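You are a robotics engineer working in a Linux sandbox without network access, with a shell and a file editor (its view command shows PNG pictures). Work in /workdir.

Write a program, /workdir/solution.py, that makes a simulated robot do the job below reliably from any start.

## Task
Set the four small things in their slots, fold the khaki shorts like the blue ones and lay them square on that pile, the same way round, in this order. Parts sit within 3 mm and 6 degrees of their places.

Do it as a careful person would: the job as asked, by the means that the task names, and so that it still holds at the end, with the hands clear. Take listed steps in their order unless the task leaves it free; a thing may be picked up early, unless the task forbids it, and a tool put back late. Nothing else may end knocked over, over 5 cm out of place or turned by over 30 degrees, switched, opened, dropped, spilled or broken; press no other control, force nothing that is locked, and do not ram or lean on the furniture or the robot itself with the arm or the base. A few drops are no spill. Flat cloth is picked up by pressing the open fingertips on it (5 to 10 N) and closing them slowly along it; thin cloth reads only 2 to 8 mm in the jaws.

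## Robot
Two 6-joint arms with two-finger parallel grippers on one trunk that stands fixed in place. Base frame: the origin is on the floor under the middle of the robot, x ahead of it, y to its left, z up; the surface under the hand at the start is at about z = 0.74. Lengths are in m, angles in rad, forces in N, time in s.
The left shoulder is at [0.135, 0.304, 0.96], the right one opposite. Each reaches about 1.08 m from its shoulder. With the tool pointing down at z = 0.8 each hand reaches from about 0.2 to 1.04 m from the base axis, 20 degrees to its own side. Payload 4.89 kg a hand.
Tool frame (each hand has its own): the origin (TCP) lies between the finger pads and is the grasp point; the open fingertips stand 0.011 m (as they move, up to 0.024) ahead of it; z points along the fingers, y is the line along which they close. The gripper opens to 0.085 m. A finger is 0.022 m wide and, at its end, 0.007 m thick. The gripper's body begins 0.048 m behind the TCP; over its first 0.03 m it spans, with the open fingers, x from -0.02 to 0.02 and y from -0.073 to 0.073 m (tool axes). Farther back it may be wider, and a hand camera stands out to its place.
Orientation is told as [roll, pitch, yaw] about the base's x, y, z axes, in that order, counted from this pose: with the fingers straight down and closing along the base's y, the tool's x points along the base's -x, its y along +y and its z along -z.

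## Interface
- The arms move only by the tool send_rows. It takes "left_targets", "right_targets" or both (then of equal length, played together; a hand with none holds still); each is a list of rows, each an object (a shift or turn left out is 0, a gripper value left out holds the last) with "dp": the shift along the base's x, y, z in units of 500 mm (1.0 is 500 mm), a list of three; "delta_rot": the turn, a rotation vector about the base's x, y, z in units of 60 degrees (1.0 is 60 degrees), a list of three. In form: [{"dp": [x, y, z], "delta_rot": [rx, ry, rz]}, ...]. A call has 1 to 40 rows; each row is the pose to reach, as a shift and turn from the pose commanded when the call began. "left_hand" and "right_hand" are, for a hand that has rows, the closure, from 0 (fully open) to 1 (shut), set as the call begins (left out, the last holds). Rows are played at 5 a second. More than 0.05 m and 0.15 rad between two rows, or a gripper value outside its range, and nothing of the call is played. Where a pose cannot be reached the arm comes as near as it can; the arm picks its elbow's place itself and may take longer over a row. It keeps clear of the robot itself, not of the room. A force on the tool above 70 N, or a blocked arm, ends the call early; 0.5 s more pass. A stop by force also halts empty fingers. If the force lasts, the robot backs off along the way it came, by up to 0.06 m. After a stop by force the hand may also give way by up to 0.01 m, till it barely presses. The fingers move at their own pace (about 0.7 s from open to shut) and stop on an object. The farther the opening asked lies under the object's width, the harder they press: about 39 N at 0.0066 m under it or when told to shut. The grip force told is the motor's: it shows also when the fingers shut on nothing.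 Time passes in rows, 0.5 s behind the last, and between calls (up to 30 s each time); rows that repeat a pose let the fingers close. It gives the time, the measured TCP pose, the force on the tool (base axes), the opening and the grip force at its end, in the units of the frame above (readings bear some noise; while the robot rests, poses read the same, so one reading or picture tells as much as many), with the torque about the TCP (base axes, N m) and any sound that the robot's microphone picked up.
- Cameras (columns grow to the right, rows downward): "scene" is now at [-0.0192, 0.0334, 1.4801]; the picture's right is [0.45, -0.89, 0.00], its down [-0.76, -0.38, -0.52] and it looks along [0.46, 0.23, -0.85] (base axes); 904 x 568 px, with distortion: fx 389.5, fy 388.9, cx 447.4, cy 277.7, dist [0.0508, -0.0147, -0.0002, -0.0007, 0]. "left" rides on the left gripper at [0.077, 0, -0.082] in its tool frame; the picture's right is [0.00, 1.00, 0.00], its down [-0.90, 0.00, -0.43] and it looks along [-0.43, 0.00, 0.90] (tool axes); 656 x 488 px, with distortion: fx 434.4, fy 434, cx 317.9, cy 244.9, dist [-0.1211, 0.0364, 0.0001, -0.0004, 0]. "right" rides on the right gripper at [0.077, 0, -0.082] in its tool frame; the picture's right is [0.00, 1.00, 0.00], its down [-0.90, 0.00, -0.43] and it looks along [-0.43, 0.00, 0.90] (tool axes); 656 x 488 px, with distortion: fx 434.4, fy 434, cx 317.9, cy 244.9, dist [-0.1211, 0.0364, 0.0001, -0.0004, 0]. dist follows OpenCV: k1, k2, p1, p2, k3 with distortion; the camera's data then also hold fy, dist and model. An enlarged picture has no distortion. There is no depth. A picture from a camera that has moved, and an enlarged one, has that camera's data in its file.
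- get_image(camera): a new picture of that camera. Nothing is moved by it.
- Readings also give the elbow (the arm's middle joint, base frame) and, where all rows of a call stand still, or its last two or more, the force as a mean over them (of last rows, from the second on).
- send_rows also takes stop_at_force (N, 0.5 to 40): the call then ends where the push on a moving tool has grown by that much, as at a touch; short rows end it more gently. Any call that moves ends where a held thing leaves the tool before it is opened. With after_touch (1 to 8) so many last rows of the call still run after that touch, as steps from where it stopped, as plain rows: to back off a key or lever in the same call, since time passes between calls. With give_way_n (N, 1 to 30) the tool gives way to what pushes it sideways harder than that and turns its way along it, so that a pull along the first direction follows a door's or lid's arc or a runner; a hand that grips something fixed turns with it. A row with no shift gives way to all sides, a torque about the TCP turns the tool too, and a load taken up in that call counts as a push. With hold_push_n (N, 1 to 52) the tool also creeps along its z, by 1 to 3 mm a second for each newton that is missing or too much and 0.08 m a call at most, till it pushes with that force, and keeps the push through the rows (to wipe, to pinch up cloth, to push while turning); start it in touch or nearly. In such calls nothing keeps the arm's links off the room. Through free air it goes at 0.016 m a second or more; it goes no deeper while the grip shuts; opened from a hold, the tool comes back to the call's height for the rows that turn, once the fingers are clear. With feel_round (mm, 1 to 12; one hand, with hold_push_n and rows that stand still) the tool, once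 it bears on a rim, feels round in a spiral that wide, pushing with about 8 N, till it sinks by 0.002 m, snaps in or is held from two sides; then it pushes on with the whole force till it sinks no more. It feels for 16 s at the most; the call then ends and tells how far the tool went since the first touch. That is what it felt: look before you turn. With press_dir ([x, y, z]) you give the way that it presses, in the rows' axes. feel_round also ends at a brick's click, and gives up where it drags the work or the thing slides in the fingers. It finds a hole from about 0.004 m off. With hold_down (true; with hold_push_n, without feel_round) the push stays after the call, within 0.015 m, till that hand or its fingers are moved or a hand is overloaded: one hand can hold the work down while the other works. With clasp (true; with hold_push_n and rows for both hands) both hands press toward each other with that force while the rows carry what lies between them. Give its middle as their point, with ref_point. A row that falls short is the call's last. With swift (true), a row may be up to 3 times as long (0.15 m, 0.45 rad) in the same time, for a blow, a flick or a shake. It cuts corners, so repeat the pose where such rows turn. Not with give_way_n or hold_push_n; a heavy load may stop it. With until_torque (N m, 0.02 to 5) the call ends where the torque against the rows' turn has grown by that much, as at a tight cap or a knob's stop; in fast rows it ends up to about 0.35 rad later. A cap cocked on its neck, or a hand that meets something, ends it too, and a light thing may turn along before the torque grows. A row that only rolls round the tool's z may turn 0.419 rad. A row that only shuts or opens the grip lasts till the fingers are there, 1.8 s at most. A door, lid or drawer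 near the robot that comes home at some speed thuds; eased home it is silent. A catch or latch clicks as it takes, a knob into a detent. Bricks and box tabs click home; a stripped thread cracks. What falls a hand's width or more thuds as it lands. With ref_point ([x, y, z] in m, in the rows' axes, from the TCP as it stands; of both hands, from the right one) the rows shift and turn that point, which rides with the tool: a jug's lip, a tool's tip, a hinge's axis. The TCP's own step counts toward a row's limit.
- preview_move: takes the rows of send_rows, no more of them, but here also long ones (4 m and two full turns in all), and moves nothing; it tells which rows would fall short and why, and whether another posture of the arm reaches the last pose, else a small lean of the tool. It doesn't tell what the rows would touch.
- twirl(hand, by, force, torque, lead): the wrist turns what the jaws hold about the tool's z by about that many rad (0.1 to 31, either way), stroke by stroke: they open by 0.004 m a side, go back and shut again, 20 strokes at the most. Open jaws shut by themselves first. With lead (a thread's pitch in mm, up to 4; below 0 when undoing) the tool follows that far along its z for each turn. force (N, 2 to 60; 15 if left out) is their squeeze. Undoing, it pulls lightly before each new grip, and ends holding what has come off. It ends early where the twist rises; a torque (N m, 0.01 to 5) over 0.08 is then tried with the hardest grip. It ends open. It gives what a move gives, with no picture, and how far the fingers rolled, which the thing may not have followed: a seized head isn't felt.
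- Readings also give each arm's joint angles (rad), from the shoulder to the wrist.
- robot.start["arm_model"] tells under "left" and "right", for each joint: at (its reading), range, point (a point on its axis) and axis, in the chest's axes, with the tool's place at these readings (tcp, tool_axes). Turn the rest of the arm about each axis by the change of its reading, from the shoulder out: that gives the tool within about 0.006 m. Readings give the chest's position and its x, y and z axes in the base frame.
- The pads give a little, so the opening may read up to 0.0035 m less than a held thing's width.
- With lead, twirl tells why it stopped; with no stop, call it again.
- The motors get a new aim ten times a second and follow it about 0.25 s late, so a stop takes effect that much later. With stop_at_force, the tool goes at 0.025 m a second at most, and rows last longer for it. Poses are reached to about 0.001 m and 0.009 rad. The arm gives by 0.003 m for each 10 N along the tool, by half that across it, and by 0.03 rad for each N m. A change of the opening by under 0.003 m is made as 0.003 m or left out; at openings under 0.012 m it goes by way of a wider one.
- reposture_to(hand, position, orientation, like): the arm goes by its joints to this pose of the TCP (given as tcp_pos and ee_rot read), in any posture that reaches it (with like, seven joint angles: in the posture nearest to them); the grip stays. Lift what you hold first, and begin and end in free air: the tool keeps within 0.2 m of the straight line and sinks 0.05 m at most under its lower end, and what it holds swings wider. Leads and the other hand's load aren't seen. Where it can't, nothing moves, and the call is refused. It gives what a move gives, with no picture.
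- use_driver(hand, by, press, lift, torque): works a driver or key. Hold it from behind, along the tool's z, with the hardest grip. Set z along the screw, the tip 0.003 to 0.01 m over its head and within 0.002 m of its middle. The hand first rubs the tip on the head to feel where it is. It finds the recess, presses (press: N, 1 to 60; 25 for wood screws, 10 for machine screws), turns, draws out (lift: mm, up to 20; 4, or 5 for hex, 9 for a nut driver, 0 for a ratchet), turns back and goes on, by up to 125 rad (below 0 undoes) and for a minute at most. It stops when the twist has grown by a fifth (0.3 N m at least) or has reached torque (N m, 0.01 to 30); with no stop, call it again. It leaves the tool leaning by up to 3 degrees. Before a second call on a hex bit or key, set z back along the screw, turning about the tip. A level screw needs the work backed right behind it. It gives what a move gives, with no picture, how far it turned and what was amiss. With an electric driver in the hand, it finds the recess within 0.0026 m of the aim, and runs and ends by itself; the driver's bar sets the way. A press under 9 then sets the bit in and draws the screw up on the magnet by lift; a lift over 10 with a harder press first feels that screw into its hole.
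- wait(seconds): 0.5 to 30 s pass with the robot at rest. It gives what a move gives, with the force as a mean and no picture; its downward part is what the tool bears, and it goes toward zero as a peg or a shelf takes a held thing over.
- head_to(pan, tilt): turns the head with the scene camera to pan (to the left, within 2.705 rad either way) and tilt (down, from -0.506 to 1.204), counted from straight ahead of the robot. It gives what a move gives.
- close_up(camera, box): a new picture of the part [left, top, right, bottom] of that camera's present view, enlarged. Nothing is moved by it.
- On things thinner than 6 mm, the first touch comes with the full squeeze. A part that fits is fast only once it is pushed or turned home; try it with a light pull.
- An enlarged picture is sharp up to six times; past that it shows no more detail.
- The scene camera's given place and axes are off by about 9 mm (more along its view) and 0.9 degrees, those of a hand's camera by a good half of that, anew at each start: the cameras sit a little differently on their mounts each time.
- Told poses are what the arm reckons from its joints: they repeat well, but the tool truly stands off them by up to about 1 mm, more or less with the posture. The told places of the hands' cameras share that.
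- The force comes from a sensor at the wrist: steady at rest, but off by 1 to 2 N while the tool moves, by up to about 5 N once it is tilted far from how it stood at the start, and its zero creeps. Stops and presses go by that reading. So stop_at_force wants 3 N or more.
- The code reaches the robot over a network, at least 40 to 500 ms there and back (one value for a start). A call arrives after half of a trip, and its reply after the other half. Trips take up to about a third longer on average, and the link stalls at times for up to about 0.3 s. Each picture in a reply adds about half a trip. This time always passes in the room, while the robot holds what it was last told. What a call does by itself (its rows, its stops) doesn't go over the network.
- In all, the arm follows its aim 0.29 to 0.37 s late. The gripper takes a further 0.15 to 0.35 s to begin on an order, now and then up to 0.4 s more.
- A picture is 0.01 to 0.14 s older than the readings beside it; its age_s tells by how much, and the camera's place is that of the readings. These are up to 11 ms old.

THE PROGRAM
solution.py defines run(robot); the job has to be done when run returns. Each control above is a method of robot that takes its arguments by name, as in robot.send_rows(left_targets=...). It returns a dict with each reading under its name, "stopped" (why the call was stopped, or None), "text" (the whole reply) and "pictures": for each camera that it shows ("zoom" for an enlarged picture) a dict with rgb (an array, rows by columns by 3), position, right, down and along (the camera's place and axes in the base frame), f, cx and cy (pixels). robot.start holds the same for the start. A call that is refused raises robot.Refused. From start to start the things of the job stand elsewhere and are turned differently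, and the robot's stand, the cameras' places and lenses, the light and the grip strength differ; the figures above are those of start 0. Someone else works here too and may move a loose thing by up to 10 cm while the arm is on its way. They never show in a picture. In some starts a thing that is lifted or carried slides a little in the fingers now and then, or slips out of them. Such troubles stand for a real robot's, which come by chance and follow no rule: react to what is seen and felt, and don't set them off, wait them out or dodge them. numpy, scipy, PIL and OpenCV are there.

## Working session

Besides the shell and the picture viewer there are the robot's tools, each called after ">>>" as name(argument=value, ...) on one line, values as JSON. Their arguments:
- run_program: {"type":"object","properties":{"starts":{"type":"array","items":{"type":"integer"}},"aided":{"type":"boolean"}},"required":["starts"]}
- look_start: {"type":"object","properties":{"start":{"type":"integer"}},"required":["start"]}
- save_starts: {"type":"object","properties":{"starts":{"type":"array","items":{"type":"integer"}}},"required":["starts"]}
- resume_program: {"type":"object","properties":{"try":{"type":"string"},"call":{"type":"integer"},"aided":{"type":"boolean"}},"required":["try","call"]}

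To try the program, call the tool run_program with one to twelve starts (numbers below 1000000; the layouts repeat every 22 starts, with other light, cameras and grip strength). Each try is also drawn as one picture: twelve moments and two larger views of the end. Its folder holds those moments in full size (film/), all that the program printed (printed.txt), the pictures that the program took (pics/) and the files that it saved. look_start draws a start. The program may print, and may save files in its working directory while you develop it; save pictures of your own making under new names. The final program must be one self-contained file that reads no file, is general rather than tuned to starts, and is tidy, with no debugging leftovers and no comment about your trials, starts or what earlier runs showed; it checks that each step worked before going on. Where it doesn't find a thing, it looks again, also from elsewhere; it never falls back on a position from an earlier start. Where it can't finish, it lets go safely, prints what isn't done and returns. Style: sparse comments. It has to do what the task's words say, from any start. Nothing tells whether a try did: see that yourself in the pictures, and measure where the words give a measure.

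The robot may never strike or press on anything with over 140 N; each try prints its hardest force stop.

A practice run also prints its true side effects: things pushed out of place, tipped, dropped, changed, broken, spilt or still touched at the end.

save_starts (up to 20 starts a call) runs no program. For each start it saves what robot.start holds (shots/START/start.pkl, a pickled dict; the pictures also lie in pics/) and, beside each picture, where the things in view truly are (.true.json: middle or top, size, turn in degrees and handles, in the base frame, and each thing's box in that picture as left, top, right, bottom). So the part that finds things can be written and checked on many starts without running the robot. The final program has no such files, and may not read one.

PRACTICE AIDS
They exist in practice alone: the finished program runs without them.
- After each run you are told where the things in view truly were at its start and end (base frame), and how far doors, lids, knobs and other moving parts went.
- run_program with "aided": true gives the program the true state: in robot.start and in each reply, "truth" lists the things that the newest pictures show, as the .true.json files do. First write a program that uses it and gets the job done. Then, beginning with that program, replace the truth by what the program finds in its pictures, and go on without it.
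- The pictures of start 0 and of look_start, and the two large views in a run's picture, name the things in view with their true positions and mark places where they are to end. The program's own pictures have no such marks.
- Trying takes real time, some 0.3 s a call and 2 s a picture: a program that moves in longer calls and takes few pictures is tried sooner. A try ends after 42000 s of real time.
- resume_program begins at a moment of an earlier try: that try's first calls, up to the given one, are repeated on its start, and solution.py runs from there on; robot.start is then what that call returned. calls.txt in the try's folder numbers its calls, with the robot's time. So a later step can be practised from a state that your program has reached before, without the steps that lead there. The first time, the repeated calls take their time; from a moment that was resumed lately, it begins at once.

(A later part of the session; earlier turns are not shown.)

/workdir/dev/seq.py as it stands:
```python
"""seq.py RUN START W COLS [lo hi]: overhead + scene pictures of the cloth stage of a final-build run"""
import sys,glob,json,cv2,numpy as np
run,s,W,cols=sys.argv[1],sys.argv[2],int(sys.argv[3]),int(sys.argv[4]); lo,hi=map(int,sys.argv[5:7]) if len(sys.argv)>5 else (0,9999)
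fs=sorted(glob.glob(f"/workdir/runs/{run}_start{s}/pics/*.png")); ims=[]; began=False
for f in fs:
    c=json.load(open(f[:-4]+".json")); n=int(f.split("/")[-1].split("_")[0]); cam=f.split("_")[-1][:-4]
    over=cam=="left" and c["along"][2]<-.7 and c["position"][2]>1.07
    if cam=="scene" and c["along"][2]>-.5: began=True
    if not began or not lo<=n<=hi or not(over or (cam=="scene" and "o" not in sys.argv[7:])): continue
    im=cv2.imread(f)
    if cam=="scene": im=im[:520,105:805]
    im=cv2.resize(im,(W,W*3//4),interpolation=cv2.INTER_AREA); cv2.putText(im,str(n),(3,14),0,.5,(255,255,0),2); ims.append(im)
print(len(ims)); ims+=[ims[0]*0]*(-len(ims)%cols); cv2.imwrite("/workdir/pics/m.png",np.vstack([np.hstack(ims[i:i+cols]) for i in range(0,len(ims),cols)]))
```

View /workdir/pics/m.png

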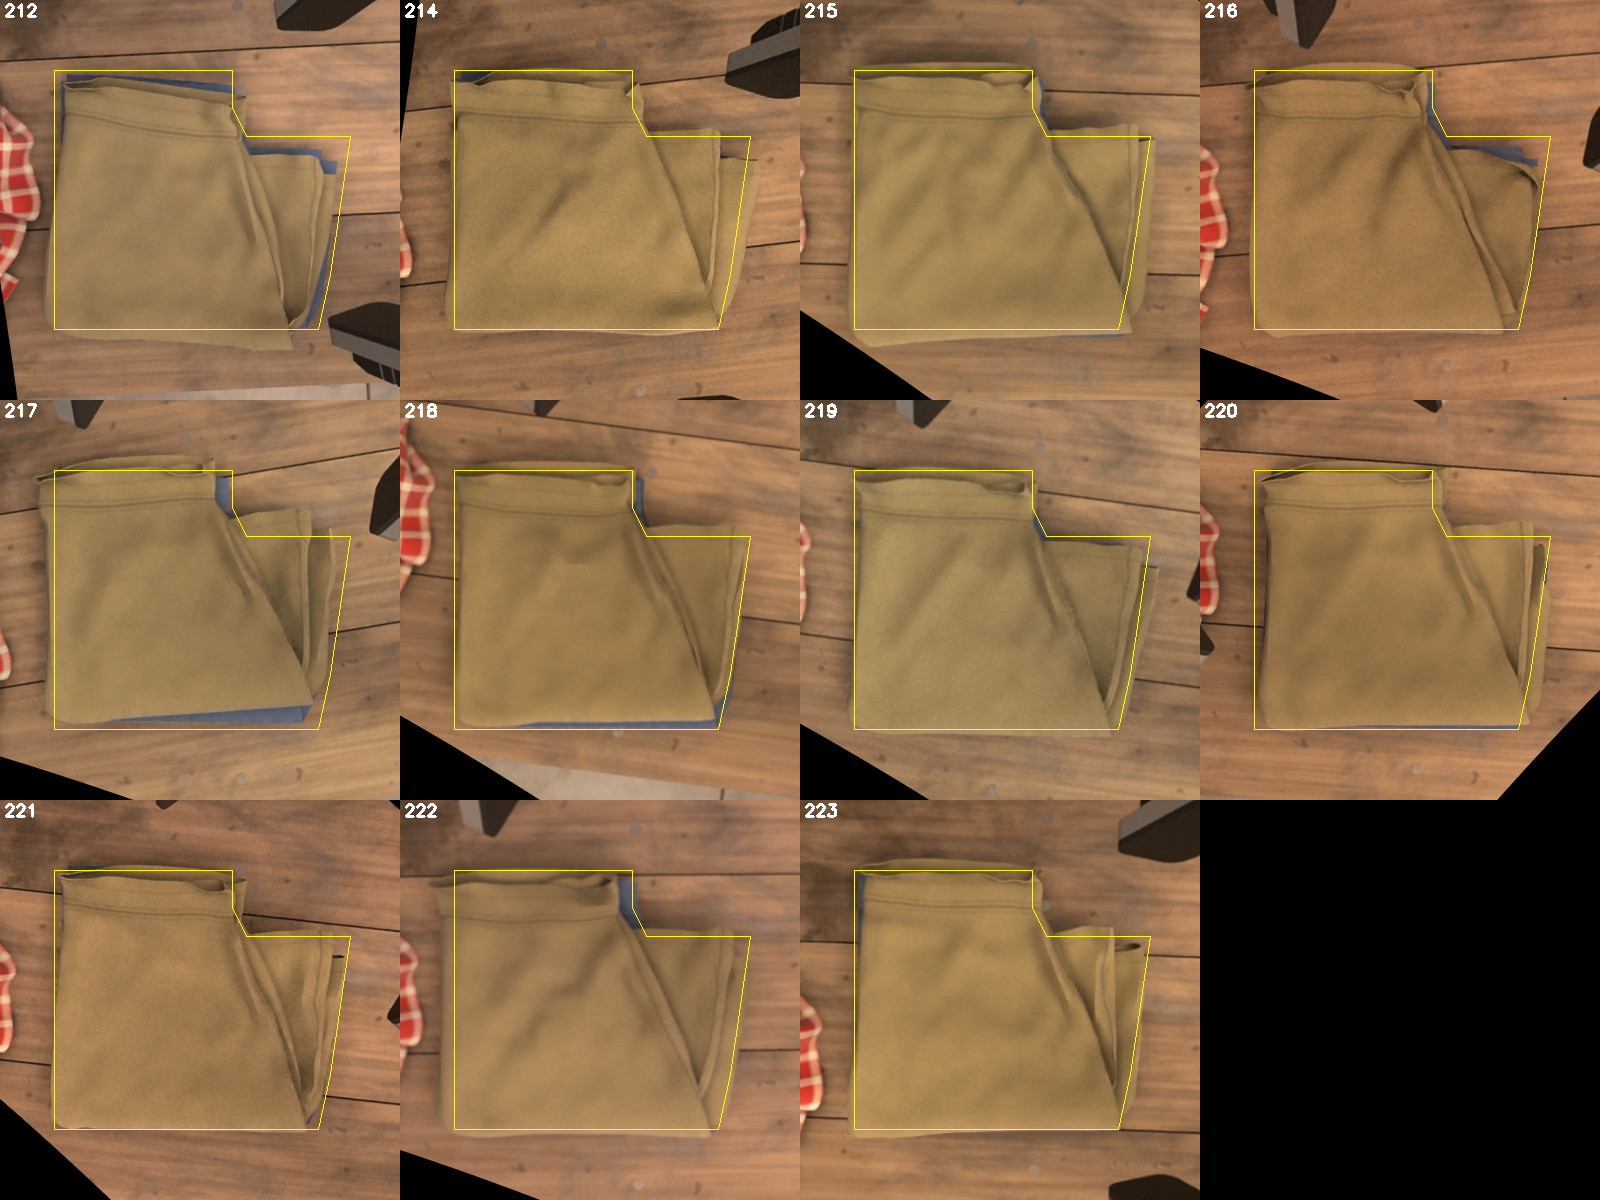

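```bash
cd /workdir/dev; grep head_to ../runs/036_start213/calls.txt | tr '\n' ';' | sed 's/ s head_to//g'; ls ../runs/036_start213/film | tr '\n' ' '; python3 seq.py 036 213 200 8 0 520
```

```text
2 3.2;119 172.3;213 409.5;305 585.4;371 730.6;460 882.0;477 909.7;492 935.9;507 960.1;522 985.3;537 1009.6;552 1035.7;567 1062.5;602 1119.4;00_0s.png 01_46s.png 02_97s.png 03_172s.png 04_257s.png 05_415s.png 06_512s.png 07_599s.png 08_711s.png 09_822s.png 10_955s.png 11_1120s.png 38
```

View /workdir/pics/m.png

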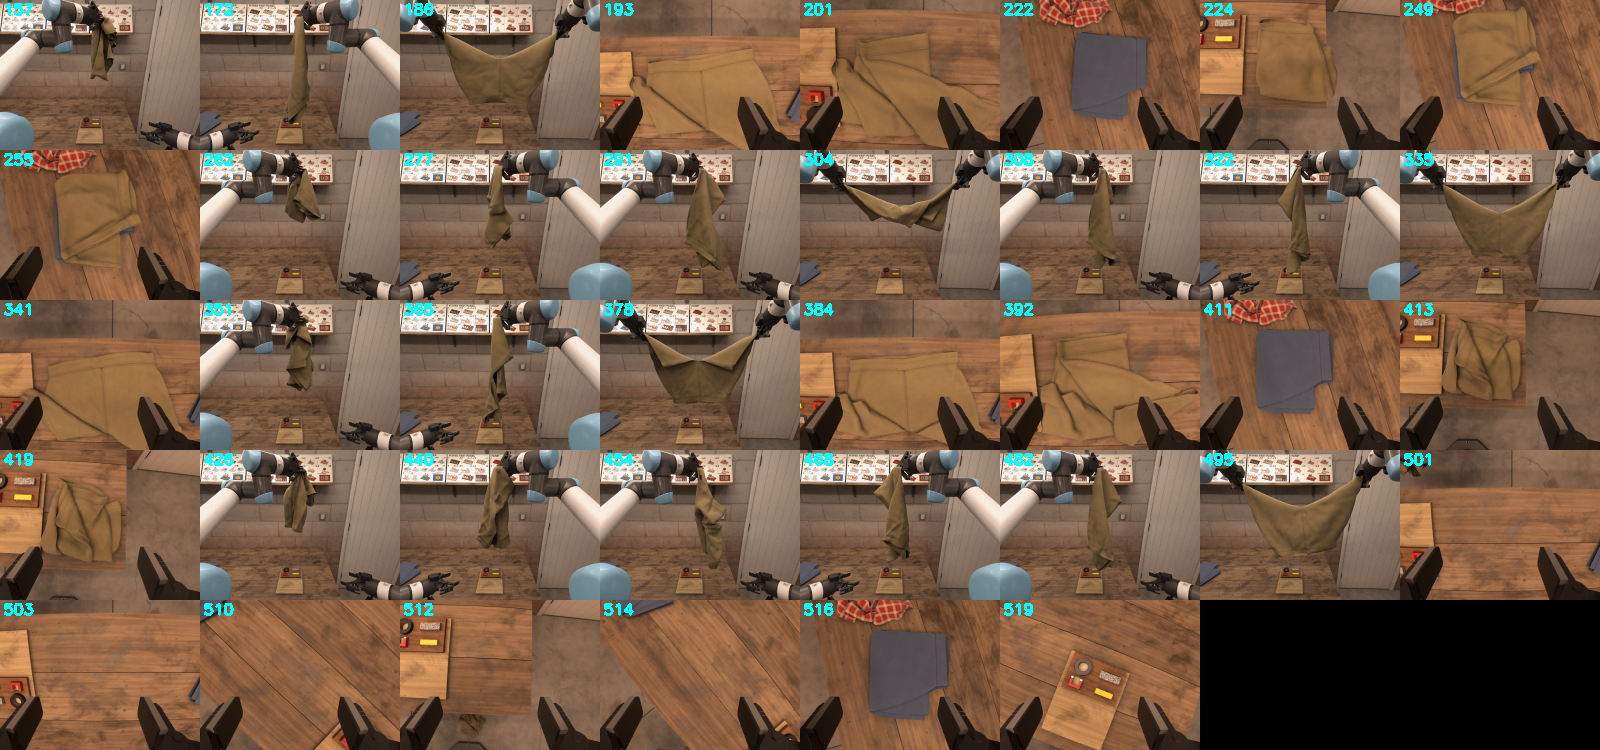

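```bash
cd /workdir && cmp solution.py dev/final_B.py && echo same && ls runs | tail -15 && ls runs/036_start213 && wc -l runs/036_start213/calls.txt && sed -n 435,470p runs/036_start213/calls.txt | cut -c1-260
```

```text
same
035_start209
035_start210
035_start211
036_start212
036_start213
036_start214
036_start215
036_start216
036_start217
036_start218
036_start219
036_start220
036_start221
036_start222
036_start223
calls.txt
film
film.png
pics
printed.txt
solution.py
602 runs/036_start213/calls.txt
435 833.8 s send_rows
436 837.5 s send_rows
437 841.6 s send_rows
438 841.9 s get_image
439 843.5 s send_rows
440 843.8 s get_image
441 844.2 s get_image
442 844.7 s get_image
443 846.8 s send_rows
444 847.0 s get_image
445 847.5 s get_image
446 847.9 s get_image
447 848.5 s preview_move
448 850.7 s send_rows
449 855.4 s send_rows
450 859.2 s send_rows
451 859.5 s get_image
452 865.3 s send_rows
453 870.9 s send_rows
454 874.7 s send_rows
455 876.7 s send_rows
456 878.6 s send_rows
457 878.9 s get_image
458 880.2 s send_rows
459 880.5 s get_image
460 882.0 s head_to
461 884.5 s send_rows
462 886.7 s send_rows
463 889.9 s send_rows
464 892.0 s send_rows
465 894.9 s send_rows
466 895.2 s get_image
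467 897.5 s send_rows
468 897.8 s get_image
469 900.4 s send_rows
470 900.7 s get_image
```

```bash
cd /workdir && wc -l src/* && cat runs/036_start213/printed.txt | cut -c1-220 | tail -60
```

```text
  235 src/a_core.py
   79 src/b_vision.py
  180 src/c_partsee.py
  255 src/d_parts.py
  151 src/e_clothsee.py
  633 src/f_shorts.py
   38 src/m_dev1.py
   23 src/m_final.py
   57 src/m_ghost.py
    4 src/m_none.py
   10 src/m_parts.py
   27 src/m_prev.py
   10 src/m_probe.py
   23 src/m_slide.py
   51 src/m_tow.py
   20 src/z_dev.py
 1796 total
Starting over with the shorts: the shorts don't lie square on the pile.
Starting over with the shorts: the shorts lie face down.
Starting over with the shorts: the fold came out untidy.
Starting over with the shorts: the waistband doesn't lie flat.
Starting over with the shorts: the khaki shorts weren't found.
Starting over with the shorts: the khaki shorts weren't found.
Starting over with the shorts: the khaki shorts weren't found.
Starting over with the shorts: the khaki shorts weren't found.
Starting over with the shorts: the khaki shorts weren't found.
Starting over with the shorts: the khaki shorts weren't found.
Starting over with the shorts: the khaki shorts weren't found.
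Not done: the shorts aren't neatly on the pile (the khaki shorts weren't found).
```

```bash
cd /workdir && sed -n 1,330p src/f_shorts.py
```

```text
# ---------------------------------------------------------------- the shorts

# heading of the folded shorts' diagonal toward the corner where the crease meets the centre fold
DIAGONAL = 2.31
# least and greatest distance behind that corner of the point about which they swing when drawn
TRAIL = np.array([0.1, 0.18])
# how far their heading stays behind that of such a trailer
LAG = 0.06
# the waistband's way (ahead of the crease, height, tilt) while the legs are laid down
LEGS = [(0.33, 0.55), (0.05, 0.375), (-0.04, 0.315, -0.15), (-0.11, 0.26, -0.3)]
# the hanging waistband's turn for a fold on either side of the board (carried over, the shorts spread), and its slant
SKEW, SAG = {"left": 0.19, "right": 0.165}, 0.2
# what the folded shorts' crease reads in the jaws at least, with all its layers
THICK = 0.005
# seconds after which no new attempt is begun
PATIENCE = 900


def level(h, p, roll=0.0, tilt=1.57):
    """A pose with the fingers pointing forward and inward."""
    return np.array(p, float), aim(-0.7 * SIDE[h], tilt, SIDE[h] * roll)


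def beside(h):
    return level(h, [0.52, 0.26 * SIDE[h], 1.08], 0, 1.3)


def tip_at(h, p, R):
    """A pose that puts the shut fingers' tips at a point, leaned as far as the arm needs."""
    return nearest(h, p - 0.024 * leaned(h, p, R)[:, 2], R, 0.812)


def across(v):
    return np.array([-v[1], v[0]])


def tow(start, first, goal, last):
    """A way, within the left arm's reach, for a corner that draws a sheet behind it like a trailer, and the sheet's headings.

    It has to suit a limp sheet and a stiff one alike, so it turns early and ends nearly straight."""
    def way(p):
        courses, step = np.interp(np.linspace(0, 1, 24), np.linspace(0, 1, 7), p[1:]), p[0] / 24
        headings = [np.full(2, first)]
        for course in courses:
            headings.append(headings[-1] + step * np.sin(course - headings[-1]) / TRAIL)
        return start + step * np.cumsum(np.c_[np.cos(courses), np.sin(courses)], 0), np.array(headings[1:]), courses

    def misfit(p):
        places, headings, courses = way(p)
        hitch, far = courses - headings.mean(1), np.linalg.norm(places - SHOULDER["left"][:2], axis=1)
        return np.r_[200 * (places[-1] - goal), 15 * (headings[-1] - last), np.linspace(0.6, 1.5, 24) * hitch, np.diff(p[1:]),
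                     6 * np.maximum(abs(hitch) - 0.6, 0), 300 * np.maximum(far - 1.08, 0)]
    guess = np.r_[1.05 * np.linalg.norm(goal - start), heading(goal - start) + np.linspace(-0.4, 0.4, 7)]
    places, headings, _ = way(least_squares(misfit, guess, max_nfev=100).x)
    return np.vstack([start, places]), np.r_[first, headings.mean(1)]


class Shorts:
    """Opens the heap out in the air, halves it on the bench, folds it by laying it down and draws it onto the pile."""

    def __init__(self, bot, kit):
        self.bot = bot
        self.middle = kit.world([-0.078, 0], BOARD)[:2]
        self.front = kit.world([kit.edge, 0], 0)[0]
        self.board = np.array([kit.world([x, y], z) for x in (-0.233, 0.077) for y in (-0.12, 0.12) for z in (TABLE, RIM + 0.01)])
        self.top = np.array([np.clip(self.front + 0.07, 0.62, 0.73), 0, 1.64])
        self.pile = self.rolls = self.apart = None
        self.drop = 0.435
        self.last = self.middle + [0, 0.45]
        self.begun = bot.state["clock"]
        self.front_up = True

    # -- looking

    def overhead(self, h, xy, height, swivels=(0, 1.3, -1.3, 2.4, -2.4), shift=0.0):
        """A picture from straight above a place; a shift moves the place away from the fingers in it."""
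        b = self.bot
        now, azimuth = posture(h, *b.pose[h])[2], heading(xy - SHOULDER[h][:2])
        poses = [eye(h, at(xy + shift * rot2(azimuth + swivel)[:, 0], TABLE), height, swivel, 0) for swivel in swivels]
        cost = lambda pose: np.arccos(min(1, -(pose[1] @ LENS_AXES[:, 2])[2])) + 0.07 * abs(posture(h, *pose)[2] - now) + (not reaches(h, *pose))
        b.go(h, min(poses, key=cost), grip=0.085, **FAST)
        return b.look(h)

    def off_board(self, xy):
        return box_distance(xy - self.middle, np.array([0.145, 0.11]))

    def cloth(self, view, low=TABLE + 0.003, high=TABLE + 0.012):
        return Patch(view, biggest(khaki(view, self.board)), low, high)

    def blues(self, xy):
        view = self.overhead("left", xy, 0.5)
        return Patch(view, biggest(blue(view)), TABLE + 0.004, PILE_TOP)

    def find_pile(self):
        for offset in ((0.05, 0.88), (0.05, 0.5), (0.1, 1.25), (0.4, 0.85), (0.05, 0.1)):
            xy = self.middle + offset
            for _ in range(3):
                patch = self.blues(xy)
                if patch.area < 0.01:
                    break
                place, error = patch.fit(np.arange(8) * np.pi / 4)
                trace(self.bot, "pile", place, error, patch.area, patch.whole)  # dev
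                if error < 0.009 and abs(patch.area - 0.068) < 0.012 and np.linalg.norm(patch.middle - xy) < 0.12:
                    self.pile = np.array([*place[:2], heading(rot2(place[2])[:, 0])])
                    return
                xy = patch.middle
        raise Trouble("the blue pile wasn't found")

    def find(self):
        for xy in [self.last] + [self.middle + offset for offset in ((-0.05, -0.28), (0, 0.45), (0.05, 0.88), (0.1, 0), (0.4, 0.45))]:
            for _ in range(3):
                patch = self.cloth(self.overhead("left", xy, 0.48), TABLE + 0.003, TABLE + 0.03)
                if patch.area < 0.008:
                    break
                if np.linalg.norm(patch.middle - xy) < 0.1:
                    return patch
                xy = patch.middle
        raise Trouble("the khaki shorts weren't found")

    # -- gripping

    def holds(self, h, least=0.0008):
        return least < self.bot.width(h) < 0.02

    def check(self, *hands):
        if not all(map(self.holds, hands)):
            raise Trouble("the cloth isn't in the fingers")

    def bring(self, *stops, **options):
        """A move of hands that hold the cloth."""
        stopped = self.bot.move(*stops, **options)
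        if stopped:
            raise Trouble(stopped)
        self.check(*stops[0].keys() - {"rows"})

    def glide(self, stop):
        """Carries the hanging cloth without setting it swinging."""
        self.bring(stop, rows=19, rest=4, ease=True, step=0.06, swing=0.18)

    def pinch(self, h, xy, R, width, z=TABLE, least=0.0):
        """Pinches cloth off the bench; a pinch that reads under the least thickness is taken once more, wider."""
        b = self.bot
        p = at(xy, z) - fingertip(width) * R[:, 2]
        b.go(h, (p + 0.07 * UP, R), (p + 0.03 * UP, R), grip=width, rest=1, **FAST)
        b.go(h, (p - 0.008 * UP, R), stop_at_force=4)
        trace(b, "touch", h); peek(b, h)  # dev
        b.go(h, b.pose[h], grip=0, rows=3, hold_push_n=8, press_dir=[0, 0, -1])
        trace(b, "pinch", h)  # dev
        self.last = np.array(xy)
        if b.width(h) < least:
            self.let_go(h, width=width)
            self.pinch(h, xy, R, 0.085, z)
        self.check(h)

    def let_go(self, *hands, width=0.04, rise=0.0):
        b = self.bot
        away = {h: b.shifted(h, rise * UP - 0.07 * b.pose[h][1][:, 2]) for h in hands}
        b.move({**{h: b.pose[h] for h in hands}, "rows": 4}, away, grip={h: width for h in hands}, step=0.03)

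    def stroke_off(self, way, *hands, height):
        """Lets go, and strokes the pinched edge flat with the trailing finger."""
        b, width, stops = self.bot, 0.06, [{}, {}, {}]
        for h in hands:
            p, R = b.pose[h]
            length = next((s for s in np.arange(0, 0.06, 0.005) if self.off_board(p[:2] + (s + 0.035) * way) < 0.025), 0.06)
            end, R = nearest(h, at(p[:2] + length * way, TABLE + 0.06), R)
            tips = np.array([[x, y, fingertip(width)] for x in (-0.011, 0.011) for y in (-width / 2, width / 2)]) @ R.T
            z = TABLE + height - tips[:, 2].min()
            for stop, q in zip(stops, (at(p, z), at(end, z), at(end, z + 0.06))):
                stop[h] = q, R
        b.move({**{h: b.pose[h] for h in hands}, "rows": 4}, {**stops[0], "rows": 2}, {**stops[1], "rows": 5}, stops[2], grip={h: width for h in hands})

    def hoist(self, h):
        """Takes the cloth straight up, then to the middle, where the other hand can get at it."""
        b = self.bot
        p, R = b.pose[h]
        stops = [{h: nearest(h, at([max(p[0], self.front + 0.08), p[1]], 1.3), R, 0.78), "rows": 7}] if p[2] < 1.2 else []
        self.bring(*stops, {h: level(h, self.top, 1.57), "rows": 14}, **FAST)
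        b.go(OTHER[h], beside(OTHER[h]), grip=0.085, **FAST)
        trace(b, "hoisted", h)  # dev

    def withdraw(self, h):
        if np.linalg.norm(self.bot.pose[h][0] - parked(h)[0]) > 0.01:
            self.let_go(h, width=0.085, rise=0.05)
            self.bot.go(h, parked(h), **FAST)

    def regain(self):
        """Returns a hand that has the cloth, with the other one free."""
        holder = next(filter(self.holds, HANDS), None)
        for h in HANDS:
            if h != holder:
                self.withdraw(h)
        return holder or self.pick_up()

    def pick_up(self):
        b, h, patch = self.bot, "left", self.find()
        inside = grid(patch.middle, (0.2, 0.2), 0, 0.015)[..., :2].reshape(-1, 2)
        far = np.linalg.norm(inside - SHOULDER[h][:2], axis=1)
        over_board = self.off_board(inside) < 0.04
        depth = -polygon_distance(inside, patch.ring[::3])
        merit = np.minimum(depth, 0.06) - 0.1 * np.linalg.norm(inside - patch.middle, axis=1) - 0.5 * np.maximum(far - 0.95, 0) - 0.05 * over_board
        xy = inside[merit.argmax()]
        R = pitched(h, at(xy, 0.81), aim(heading(xy - SHOULDER[h][:2])))
        on_pile = self.pile is not None and polygon_distance((xy - self.pile[:2]) @ rot2(self.pile[2]), FOLDED) < 0.03
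        trace(b, "found", h, xy, patch.area, patch.middle)  # dev
        if patch.area < 0.055 and not on_pile:
            b.go(h, (at(xy, TABLE + 0.19), R), (at(xy, TABLE + 0.085), R), **FAST)
            b.jaw(h, 0, rest=1)
            trace(b, "grabbed", h)  # dev
        if not self.holds(h):
            self.pinch(h, xy, R, 0.06, RIM + 0.02 if on_pile or self.off_board(xy) < 0.04 else TABLE + 0.008)
        return h

    # -- in the air

    def silhouette(self, x):
        """The hanging cloth as the head sees it, on an upright plane: a mask indexed by y and z, and its points."""
        view = self.bot.look("scene")
        X = np.stack(np.meshgrid(x, np.arange(-0.4, 0.401, 0.005), np.arange(0.85, 1.5, 0.005), indexing="ij"), -1)[0]
        return biggest(view.sample(X, khaki(view, self.board)), (abs(X[..., 1]) < 0.2) & (X[..., 2] > 1.15)) > 0, X

    def take_tip(self, h):
        """Takes the lowest corner of the cloth that hangs from the other hand."""
        b, holder = self.bot, OTHER[h]
        axis = self.top + [0.015, -0.01 * SIDE[holder], 0]
        mask, X = self.silhouette(axis[0])
        if mask.sum() < 100:
            raise Trouble("no cloth hangs from the hand")
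        height = max(0.97, X[mask][:, 2].min() + 0.02)
        for attempt, (catch, bite) in enumerate(((0.7, 0.028), (1.2, 0.028), (0.45, 0.022), (1.0, 0.035), (0.7, 0.022))):
            groups = []
            for azimuth in (1.3, 0.45):
                R = aim(-SIDE[h] * azimuth, 1.13)
                b.go(h, (at(axis, height) - R @ (LENS + 0.3 * LENS_AXES[:, 2]), R), grip=0.085, **FAST)
                groups.append([(view, khaki(view, self.board)) for view in [b.look(h) for _ in range(3)]])
            tip = hanging_tip(groups, axis, height, bite)
            trace(b, "tip", h, tip, height)  # dev
            if tip is None:
                height = max(0.95, height + (-0.08, 0.16)[attempt % 2])
                continue
            if tip[2] < 0.98:
                before = b.pose[holder][0]
                b.go(holder, level(holder, self.top + 0.06 * UP, 1.57, 1.7), rows=5, rest=1)
                axis, tip = (p + b.pose[holder][0] - before for p in (axis, tip))
            for tilt in (1.57, 1.43, 1.3, 1.15):
                R, under = aim(-SIDE[h] * catch, tilt), tip - 0.062 * UP
                way = [{h: (p, R)} for p in (under - 0.11 * R[:, 2], under, tip)]
                wrist = under[2] + 0.242 * np.cos(tilt) - 0.1 * np.sin(tilt)
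                if wrist > RIM + 0.098 and "short" not in b.preview(*way):
                    break
            b.move(way[0], way[1], {**way[2], "rows": 3}, **FAST)
            b.jaw(h, 0, rest=1)
            trace(b, "took", h, tilt); peek(b, h)  # dev
            if self.holds(h, 0.0014):
                return
            b.move(way[2], way[1], way[0], grip={h: 0.085}, rows=2, **FAST)
            self.check(holder)
            height = tip[2]
        raise Trouble("the hanging corner couldn't be caught")

    def wheel(self, upper, lower, sweep, length, middle, ends):
        """Swings the two hands about their middle, the upper one out to its own side."""
        b = self.bot
        (p, R), (q, Q) = b.pose[upper], b.pose[lower]
        start, stops = np.linalg.norm(p - q), []
        for s in np.arange(1, 15) / 14:
            radius = (start + (length - start) * min(1, 2.5 * s) - 0.03 * np.sin(np.pi * s)) / 2
            arm = radius * np.array([0, SIDE[upper] * np.sin(sweep * s), np.cos(sweep * s)]) + (1 - s) * (p - q - start * UP) / 2
            centre = (1 - s) * (p + q) / 2 + s * middle
            stops.append({upper: (centre + arm, blend(R, ends[upper], s)), lower: (centre - arm, blend(Q, ends[lower], s))})
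        self.bring(*stops, **FAST)

    def swap(self, upper):
        """Brings the lower hand to the top; the upper one lets go at the bottom."""
        b, lower = self.bot, OTHER[upper]
        length = min(0.42, 0.9 * np.linalg.norm(b.pose[upper][0] - b.pose[lower][0]))
        middle = self.top - length / 2 * np.array([0, 0.24 * SIDE[lower], 0.97])
        self.wheel(upper, lower, 2.9, length, middle, {upper: level(upper, middle, 0, 0.9)[1], lower: level(lower, middle, 1.57)[1]})
        away = b.shifted(upper, [0, 0.05 * SIDE[upper], 0] - 0.14 * b.pose[upper][1][:, 2])
        b.move({upper: b.pose[upper], "rows": 4}, {upper: away, "rows": 3}, {upper: beside(upper)}, grip={upper: 0.085}, **FAST)
        trace(b, "swapped", lower)  # dev
        self.check(lower)

    def spread(self, upper):
        """Holds the cloth out between the hands. Returns None if it hangs evenly from both hems, else the hand to keep it."""
        b, lower = self.bot, OTHER[upper]
        length = np.linalg.norm(b.pose[upper][0] - b.pose[lower][0])
        middle = self.top - [0.04, 0, 0.09]
        self.wheel(upper, lower, np.pi / 2, min(0.62, length - 0.025), middle, {h: aim(0, 0.9, 1.57 * SIDE[h]) for h in HANDS})
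        mask, X = self.silhouette(middle[0])
        if mask.sum() < 100:
            raise Trouble("no cloth hangs from the hands")
        P = X[mask]
        bottom = P[P[:, 2] < P[:, 2].min() + 0.07]
        side, drop = bottom[:, 1].mean(), middle[2] - bottom[:, 2].mean() + 0.03
        trace(b, "spread", length, np.ptp(bottom[:, 1]), side, drop)  # dev
        if np.ptp(bottom[:, 1]) > 0.27 and abs(side) < 0.075 and drop > 0.36:
            self.drop = np.clip(drop, 0.41, 0.46)
            return None
        return lower if abs(side) < 0.075 else "right" if side > 0 else "left"

    def take_hems(self, holder):
        """Goes from lowest corner to lowest corner till each hand has the outer corner of a hem."""
        b = self.bot
        self.hoist(holder)
        misses = 0
        for attempt in range(6):
            self.take_tip(OTHER[holder])
            misses = misses + 1 if np.linalg.norm(b.pose["left"][0] - b.pose["right"][0]) < 0.58 else 0
            if attempt in (0, 3) or misses:
                self.swap(holder)
                holder = OTHER[holder]
                if misses > 3:
                    break
                continue
            holder = self.spread(holder)
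            if holder is None:
                return
            other = OTHER[holder]
            low = level(other, self.top + [-0.04, 0.25 * SIDE[other], -0.39], 0, 0.9)
            b.move({holder: level(holder, self.top + [0, 0.05 * SIDE[holder], 0], 1.57), other: low}, rows=10, **FAST)
            self.let_go(other, width=0.085)
            b.move({holder: level(holder, self.top, 1.57), other: beside(other)}, rows=7, **FAST)
            self.check(holder)
        self.put_down()
        raise Trouble("the hems weren't found")

    # -- on the bench
```

```bash
cd /workdir && sed -n 330,640p src/f_shorts.py
```

```text
    # -- on the bench

    def lay_out(self):
        """Drags the shorts out flat beside the board, the waistband toward the robot and within the right arm's reach."""
        b = self.bot
        x = max(self.front + 0.06, min(0.54, 0.62 - 0.8 * self.middle[1]))
        y = np.clip(np.sqrt(max(0, 0.915 ** 2 - (x - 0.055) ** 2)) - 0.236, self.middle[1] + 0.34, self.middle[1] + 0.41)
        start, span = max(x - 0.19, self.front + 0.015, 0.325), b.pose["left"][0][1] - b.pose["right"][0][1]

        def both(height):
            lying = self.drop - height
            tilt = np.interp(lying, [0, 0.17], [0.25 * (start > 0.38), 0.88])
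            middle = np.array([np.interp(lying, [0, 0.17, 0.24, 0.38], [start, x + 0.225, x + 0.31, x + 0.37]),
                               np.interp(lying, [0.17, 0.33], [y, self.middle[1] + 0.41]), TABLE + height])
            poses = {}
            for h, roll in zip(HANDS, (1.2, -1.57)):
                p = middle + [0, SIDE[h] * (span - np.interp(height, [0.07, 0.2], [0.04, 0])) / 2, 0]
                R = aim(0.5 * tilt, tilt, 0.5 * tilt + roll)
                axes = lambda: leaned(h, p, R) if lying < 0.17 else R
                while posture(h, p, axes())[0] > 0.803 and p[0] > 0.3:
                    p[0] -= 0.008
                poses[h] = p, axes()
            return poses
        self.glide(both(self.drop + 0.06))
        self.last = np.array([x + 0.07, y])
        b.move(*map(both, np.linspace(self.drop, 0.07, 12)), step=0.04)
        self.let_go(*HANDS, width=0.06, rise=0.08)
        b.go("right", (at([0.45, y - 0.5], 1.05), aim(0.6, 0.6)), **FAST)
        trace(b, "laid", x, y)  # dev

    def halve(self):
        """Lays the waistband's left end on its right one. Returns the doubled band's folded end and open end."""
        h = "left"
        b = self.bot  # dev
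        for _ in range(2):
            patch = self.cloth(self.overhead(h, self.last, 0.48, [-heading(self.last - SHOULDER[h][:2])]), TABLE + 0.002, TABLE + 0.005)
            left, right, error = patch.waistband(0) if patch.area > 0.05 else (None, None, 1)
            trace(b, "waistband", left, right, error, patch.area)  # dev
            if left is not None and right is not None:
                break
            self.last = self.last + [0.08, 0]
        if left is None or right is None or error > 0.014 or not 0.33 < np.linalg.norm(right - left) < 0.4:
            raise Trouble("the waistband doesn't lie flat")
        u = unit(right - left)
        v = across(u)
        self.front_up = patch.front_up((left + right) / 2, v)
        trace(b, "face", self.front_up, patch.dip)  # dev
        if not self.front_up and self.spent() < PATIENCE:
            # lifted by this leg, they come down the other way up
            leg = (left + right) / 2 + 0.17 * u + 0.24 * v
            self.pinch(h, leg, pitched(h, at(leg, 0.83), aim(heading(v))), 0.06)
            raise Trouble("the shorts lie face down")
        start, end = left + 0.033 * v, right - 0.024 * u + 0.029 * v
        self.pinch(h, start, aim(heading(v)), 0.044)
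        radius = np.linalg.norm(end - start) / 2
        arc = lambda t: at(start + (end - start) * (1 - np.cos(t)) / 2 + 0.51 * radius * np.sin(t) * v,
                           TABLE + 0.029 + 0.6 * radius * np.sin(t) + 0.012 * t / np.pi)
        self.bring(*({h: (arc(t), aim(heading(v)))} for t in np.linspace(0, np.pi, 17)[1:]))
        trace(b, "halved"); peek(b, h)  # dev
        self.stroke_off(u, h, height=0.013)
        middle = (left + right) / 2
        patch = self.cloth(self.overhead(h, middle + 0.1 * v + 0.09 * u, 0.38, [heading(v) - heading(middle - SHOULDER[h][:2])]), TABLE + 0.003, TABLE + 0.008)
        ends = [patch.corner(middle, u, v), patch.corner(right, -u, v)] if patch.area > 0.02 else [None]
        trace(b, "doubled", *ends, middle, right)  # dev
        if any(end is None for end in ends) or not 0.14 < np.linalg.norm(ends[1] - ends[0]) < 0.225:
            raise Trouble("the waistband isn't folded in half")
        return ends

    def take_pair(self, yaw, grips, width, least=0.0):
        """Pinches two corners from outside; a grip is a place, the way inward (from yaw) and the hand's roll."""
        b = self.bot
        b.go("left", nearest("left", at(grips["left"][0] + rot2(yaw) @ [0, 0.12], 1.0), aim(yaw, 0, grips["left"][2] - grips["left"][1])), **FAST)
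        for h in ("right", "left"):
            xy, inward, roll = grips[h]
            self.pinch(h, xy, pitched(h, at(xy, 0.83), aim(yaw + inward, 0.17, roll)), width, least=least if h == "left" else 0)
            b.go(h, b.shifted(h, 0.01 * UP))
        self.rolls = {h: roll - inward for h, (_, inward, roll) in grips.items()}
        self.apart = np.linalg.norm((b.pose["left"][0] - b.pose["right"][0])[:2])

    def bar(self, p, yaw, tilt=0.0, sag=0.0):
        """Poses of both hands with an edge between them, the left one at p and the right one lower by the angle sag."""
        frame = spin(yaw) @ turn([sag, 0, 0])
        poses = {h: (p - frame[:, 1] * self.apart * (h == "right"), frame @ aim(0, tilt, self.rolls[h])) for h in HANDS}
        inward = max((nearest(h, q, R)[0] - q for h, (q, R) in poses.items()), key=np.linalg.norm)
        return {h: (q + inward, leaned(h, q + inward, R)) for h, (q, R) in poses.items()}

    def tauten(self, p, yaw, most):
        b = self.bot
        self.apart = min(self.apart + 0.025, most)
        b.move(self.bar(p, yaw), step=0.002, stop_at_force=4)
        self.apart = np.linalg.norm(b.pose["left"][0] - b.pose["right"][0]) - 0.002
        self.check(*HANDS)

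    def take_band(self, fold, ends):
        """Lifts the shorts by both ends of the doubled waistband."""
        b = self.bot  # dev
        u = unit(ends - fold)
        v = across(u)
        self.take_pair(heading(v), {"left": (fold + 0.018 * u + 0.021 * v, 0, 1.57), "right": (ends - 0.028 * u + 0.021 * v, 0, -1.57)}, 0.048)
        top = np.array([max(self.front + 0.05, min(fold[0] + 0.1, 0.62)), min(fold[1], 0.36), 1.29])
        self.bring(self.bar(at((fold + top[:2]) / 2 + [0.05, 0], 1.05), heading(v) / 2), self.bar(top, 0), step=0.04)
        self.tauten(top, 0, 0.17)
        trace(b, "hanging", self.apart); peek(b, "scene")  # dev

    def laying(self, corner, yaw, x, z, tilt=0.0):
        """The hands' poses over a site. Hanging, the flared legs swing toward the centre fold, which a slant makes up for."""
        share = np.clip((z - 0.27) / 0.1, 0, 1)
        skew = share * SKEW["left" if corner[1] > self.middle[1] else "right"]
        return self.bar(at(corner + rot2(yaw) @ [x, -0.018 - z * skew], TABLE + z), yaw - skew, tilt, SAG * share)

    def site(self):
        """Where the crease is to meet the centre fold, and the fold's heading: left of the board if both arms get there."""
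        yaw = -0.785
        corners = [self.middle + offset for offset in ((0.315, 0.375), (0.33, 0.325), (0.345, 0.28))]
        corners = [corner for corner in corners if np.linalg.norm(corner + rot2(yaw) @ [-0.11, -0.17] - SHOULDER["right"][:2]) < 1.01]
        if not corners:
            return np.array([max(0.5, self.front + 0.028), self.middle[1] - (0.147 if self.front > 0.47 else 0.16)]), 0.0
        clear = lambda corner: "would meet" not in self.bot.preview(*(self.laying(corner, yaw, *way) for way in LEGS))
        return next(filter(clear, corners), corners[-1]), yaw

    def fold(self):
        """Lays the legs down, then the waist back over them."""
        b = self.bot
        corner, yaw = self.site()
        stop = lambda way: self.laying(corner, yaw, *way)
        self.glide(stop(LEGS[0]))
        trace(b, "over site", corner - self.middle, yaw); peek(b, "scene")  # dev
        first = (b.pose["left"][0][:2] - corner) @ rot2(yaw)[:, 0]
        self.bring(*map(stop, [*np.linspace((first, LEGS[0][1]), LEGS[1], 5)[1:], *LEGS[2:]]), step=0.035)
        trace(b, "legs", first); peek(b, "scene")  # dev
        self.last = corner + rot2(yaw) @ [0.136, -0.15]
        self.bring(*map(stop, ((0, 0.255), (0.11, 0.21), (0.195, 0.125), (0.24, 0.045))), step=0.035)
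        self.stroke_off(rot2(yaw)[:, 0], *HANDS, height=0.015)
        b.go("right", b.shifted("right", [-0.05, -0.1, 0.15]), parked("right"), grip=0.085, **FAST)
        return yaw

    def pack(self, yaw, ground, slack):
        """Outline and place of the folded shorts, if they are smooth and in shape."""
        patch = self.cloth(self.overhead("left", self.last, 0.48, shift=0.04), ground + 0.003, ground + 0.017)
        if patch.area < 0.03:
            raise Trouble("the folded shorts weren't seen")
        patch.points = patch.points[patch.points[:, 1] > self.middle[1] - 0.39]
        place, _ = patch.fit([yaw])
        error = _  # dev
        out = polygon_distance(patch.local(place), HULL).max()
        gap = -polygon_distance(patch.local(place), FOLDED).min()
        trace(self.bot, "pack", place, error, np.ptp(patch.local(place), axis=0) - np.ptp(FOLDED, axis=0), out, -gap, patch.creased(place, ground + 0.025), patch.whole)  # dev
        if max(1.4 * out, 0.7 * gap) > slack or patch.creased(place, ground + 0.025) > 0.06:
            raise Trouble("the fold came out untidy")
        return patch, place

    def landing(self, yaw):
        y = self.middle[1] + 0.32
        x = min(self.middle[0] + 0.12, SHOULDER["right"][0] + np.sqrt(1.04 ** 2 - (y - SHOULDER["right"][1]) ** 2))
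        way = (0.31, 0.36), (0.31, 0.3), (0.25, 0.255), (0.17, 0.195), (0.08, 0.125), (0, 0.055)
        return [self.bar(at([x, y] + rot2(yaw) @ [back, self.apart], TABLE + z), yaw) for back, z in way]

    def ferry(self, patch, place, grip):
        """Carries the folded shorts over the board, hanging from both ends of the crease; the left hand keeps its hold."""
        b, xy = self.bot, patch.local(place)
        y = FOLDED[-1, 1] + 0.04
        end = place[:2] + rot2(place[2]) @ [xy[np.argsort(abs(xy[:, 1] - y) + (xy[:, 0] > 0))[:5], 0].mean() + 0.02, y]
        end[0] = max(end[0], self.front + 0.035)
        yaw = heading(across(end - grip[0]))
        self.take_pair(yaw, {"left": grip, "right": (end, 0, -1.57)}, 0.06, THICK)
        start = b.pose["left"][0][:2]
        top = at(start + rot2(yaw) @ [0.14, 0], TABLE + 0.36)
        self.bring(self.bar(at(start + rot2(yaw) @ [0.05, 0], TABLE + 0.17), yaw), self.bar(top, yaw), step=0.04)
        self.tauten(top, yaw, 0.235)
        trace(b, "pack up", self.apart); peek(b, "scene")  # dev
        yaw = next((yaw for yaw in (-0.85, -0.7) if "would meet" not in b.preview(*self.landing(yaw))), -0.55)
        first, *rest = self.landing(yaw)
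        self.glide(first)
        self.bring(*rest, step=0.035)
        trace(b, "landed", yaw); peek(b, "scene")  # dev
        self.let_go("right", rise=0.04)
        b.go("right", b.shifted("right", [-0.1, -0.2, 0.1]), parked("right"), grip=0.085, **FAST)
        return yaw

    def nudge(self, edge, inward, by, width, z=TABLE + 0.005):
        """Shifts the pile with the fingertips, by pushing at a point of its edge (all in the pile's axes)."""
        b, h, axes = self.bot, "left", rot2(self.pile[2])
        start, end, way = self.pile[:2] + axes @ edge, self.pile[:2] + axes @ np.add(edge, by), axes @ inward
        before = start - 0.035 * way
        far = at(max(before, end, key=lambda xy: np.linalg.norm(xy - SHOULDER[h][:2])), 0.83)
        R = pitched(h, far, aim(heading(way))) if width else leaned(h, far, aim(heading(far - SHOULDER[h])))
        tips = lambda xy, z: (at(xy, z + 0.011 * abs(R[2, 0])) - fingertip(width) * R[:, 2], R)
        ahead = (0.011 + max(0, (PILE_TOP - z) * (R[:2, 2] @ way) / R[2, 2])) * way
        if not reaches(h, *tips(before, z)):
            return
        b.go(h, tips(before, PILE_TOP + 0.08), tips(before, PILE_TOP + 0.015), grip=width, rest=1, **FAST)
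        if not b.go(h, tips(before, z), stop_at_force=6):
            b.go(h, tips(start - ahead, z), tips(end - ahead, z), step=0.01)
        b.go(h, b.shifted(h, at(-0.015 * way, 0.005)), b.shifted(h, at(-0.015 * way, 0.08)))

    def restore_pile(self):
        """Pushes the pile back into its old outline if an earlier attempt has dragged it along."""
        x, y = FOLDED[0]
        for last in (False, False, False, True):
            patch = self.blues(self.pile[:2])
            if not 0.055 < patch.area < 0.13:
                return self.find_pile()
            xy = patch.local(self.pile)
            back, left = max(x - xy[:, 0].min(), 0), max(xy[:, 1].max() - y, 0)
            trace(self.bot, "astray", back, left, patch.area)  # dev
            if max(back, left) < 0.018 or last:
                self.pile = patch.fit([self.pile[2]])[0]
                return
            if back > 0.5 * left:
                slant = min(left / back, 0.5)
                self.nudge([x - back, 0.01 + left + 0.12 * slant], [1, 0], [back, -slant * back], 0.085)
            else:
                self.nudge([-0.012 - back, y + left], [0, -1], [0, -left], 0)

    def take_corner(self, patch, place):
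        """Gets the folded shorts' thickest corner into the left hand, on the pile's side of the board. Returns their heading."""
        h, yaw = "left", place[2]
        corner, out = place[:2] + rot2(yaw) @ FOLDED[0], rot2(yaw + DIAGONAL)[:, 0]
        xy = corner + (((patch.points - corner) @ out).max() - 0.02) * out
        if place[1] < self.middle[1] - 0.1:
            return self.ferry(patch, place, (xy, DIAGONAL - np.pi, -1.57))
        self.pinch(h, xy, pitched(h, at(xy, 0.83), aim(yaw + DIAGONAL - np.pi, 0.17, -1.57)), 0.06, least=THICK)
        return yaw

    def draw(self, yaw):
        """Draws the folded shorts onto the pile by that corner, slowly and well lifted, so that the pile stays put."""
        b, h = self.bot, "left"
        start, last = b.pose[h][0] + 0.024 * b.pose[h][1][:, 2], self.pile[2] + DIAGONAL
        goal = self.pile[:2] + rot2(self.pile[2]) @ (FOLDED[0] + [0.025, -0.03])
        places, headings = tow(start[:2], yaw + DIAGONAL, goal, last + LAG)
        heights = np.interp(np.linspace(0, 1, len(places)), [0, 0.15, 0.9, 1], [start[2], PILE_TOP + 0.09, PILE_TOP + 0.09, PILE_TOP + 0.02])
        tilts = 0.6 * np.clip((1.05 - np.linalg.norm(places - SHOULDER[h][:2], axis=1)) / 0.1, 0.15, 1)
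        stops = [{h: tip_at(h, at(xy, z), aim(ahead + np.pi, tilt, -1.57)), "rows": 4 if np.linalg.norm(xy - self.pile[:2]) < 0.24 else 1}
                 for xy, z, ahead, tilt in zip(places, heights, headings, tilts)]
        self.bring(*stops[1:], step=0.04)
        trace(b, "drawn", goal, headings[-1] - last); peek(b, h)  # dev
        self.let_go(h, width=0.035, rise=0.03)
        self.last = self.pile[:2]

    def check_stack(self, slack):
        patch, place = self.pack(self.pile[2], PILE_TOP, slack)
        X = grid(self.pile, (0.24, 0.24), PILE_TOP - 0.004, 0.002)
        showing = (X[patch.view.sample(X, blue(patch.view)) > 0, :2] - self.pile[:2]) @ rot2(self.pile[2])
        # blue outside the pile's old outline tells how far it was dragged along
        low, high = np.percentile(np.vstack([showing, [0, 0]]), [2, 98], axis=0)
        dragged = np.minimum(low - FOLDED.min(0), 0) + np.maximum(high - FOLDED.max(0), 0)
        xy = patch.local(self.pile) - dragged
        over = np.r_[FOLDED.min(0) - xy.min(0), xy.max(0) - FOLDED.max(0)]
        size = np.ptp(patch.local(place), axis=0) - np.ptp(FOLDED, axis=0)
        trace(self.bot, "edges", over, place - self.pile, size, dragged)  # dev
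        if abs(np.r_[over, size]).max() > slack or abs(place[2] - self.pile[2]) > 5 * slack:
            raise Trouble("the shorts don't lie square on the pile")

    def last_look(self):
        """What is amiss with the stack in the end, if anything."""
        try:
            self.check_stack(0.026)
        except Trouble as trouble:
            return str(trouble)

    def put_down(self):
        """Sets what the hands hold down on the free part of the bench, and parks them."""
        b = self.bot
        for h in ("right", "left"):
            p, R = b.pose[h]
            if self.holds(h) and not self.holds(OTHER[h]) and p[2] > 0.95:
                self.withdraw(OTHER[h])
                self.last = np.array([max(0.55, self.front + 0.17), self.middle[1] + (0.42 if h == "left" else -0.27)])
                b.go(h, nearest(h, at(p, max(p[2], 1.5)), R, 0.78), nearest(h, at(self.last, 1.5), aim(0, 0.9, SIDE[h]), 0.78), rows=7, rest=3, **FAST)
                b.go(h, nearest(h, at(self.last, 0.86), aim(0, 0.3, SIDE[h])), rows=12, **FAST)
            self.withdraw(h)

    def spent(self):
        return self.bot.state["clock"] - self.begun

    def attempt(self):
        self.bot.call("head_to", pan=0, tilt=0.35)
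        self.take_hems(self.regain())
        self.lay_out()
        self.take_band(*self.halve())
        yaw = self.fold()
        if self.pile is None:
            self.find_pile()
        else:
            self.restore_pile()
        slack = np.interp(self.spent(), [200, PATIENCE], [0.022, 0.026])
        self.draw(self.take_corner(*self.pack(yaw, TABLE, slack + (0.003 if self.spent() < PATIENCE else 0.02))))
        self.check_stack(slack)

    def stack(self):
        """Starts over whenever a check fails, for as long as there is time. Returns what is amiss in the end, if anything."""
        while True:
            try:
                self.attempt()
                amiss = None if self.front_up else "they are folded with their front outward"
                break
            except (Trouble, ValueError) as trouble:
                amiss = str(trouble)
                trace(self.bot, "TROUBLE", amiss)  # dev
                if self.spent() > PATIENCE:
                    break
                print(f"Starting over with the shorts: {amiss}.")
        self.put_down()
        return amiss
```

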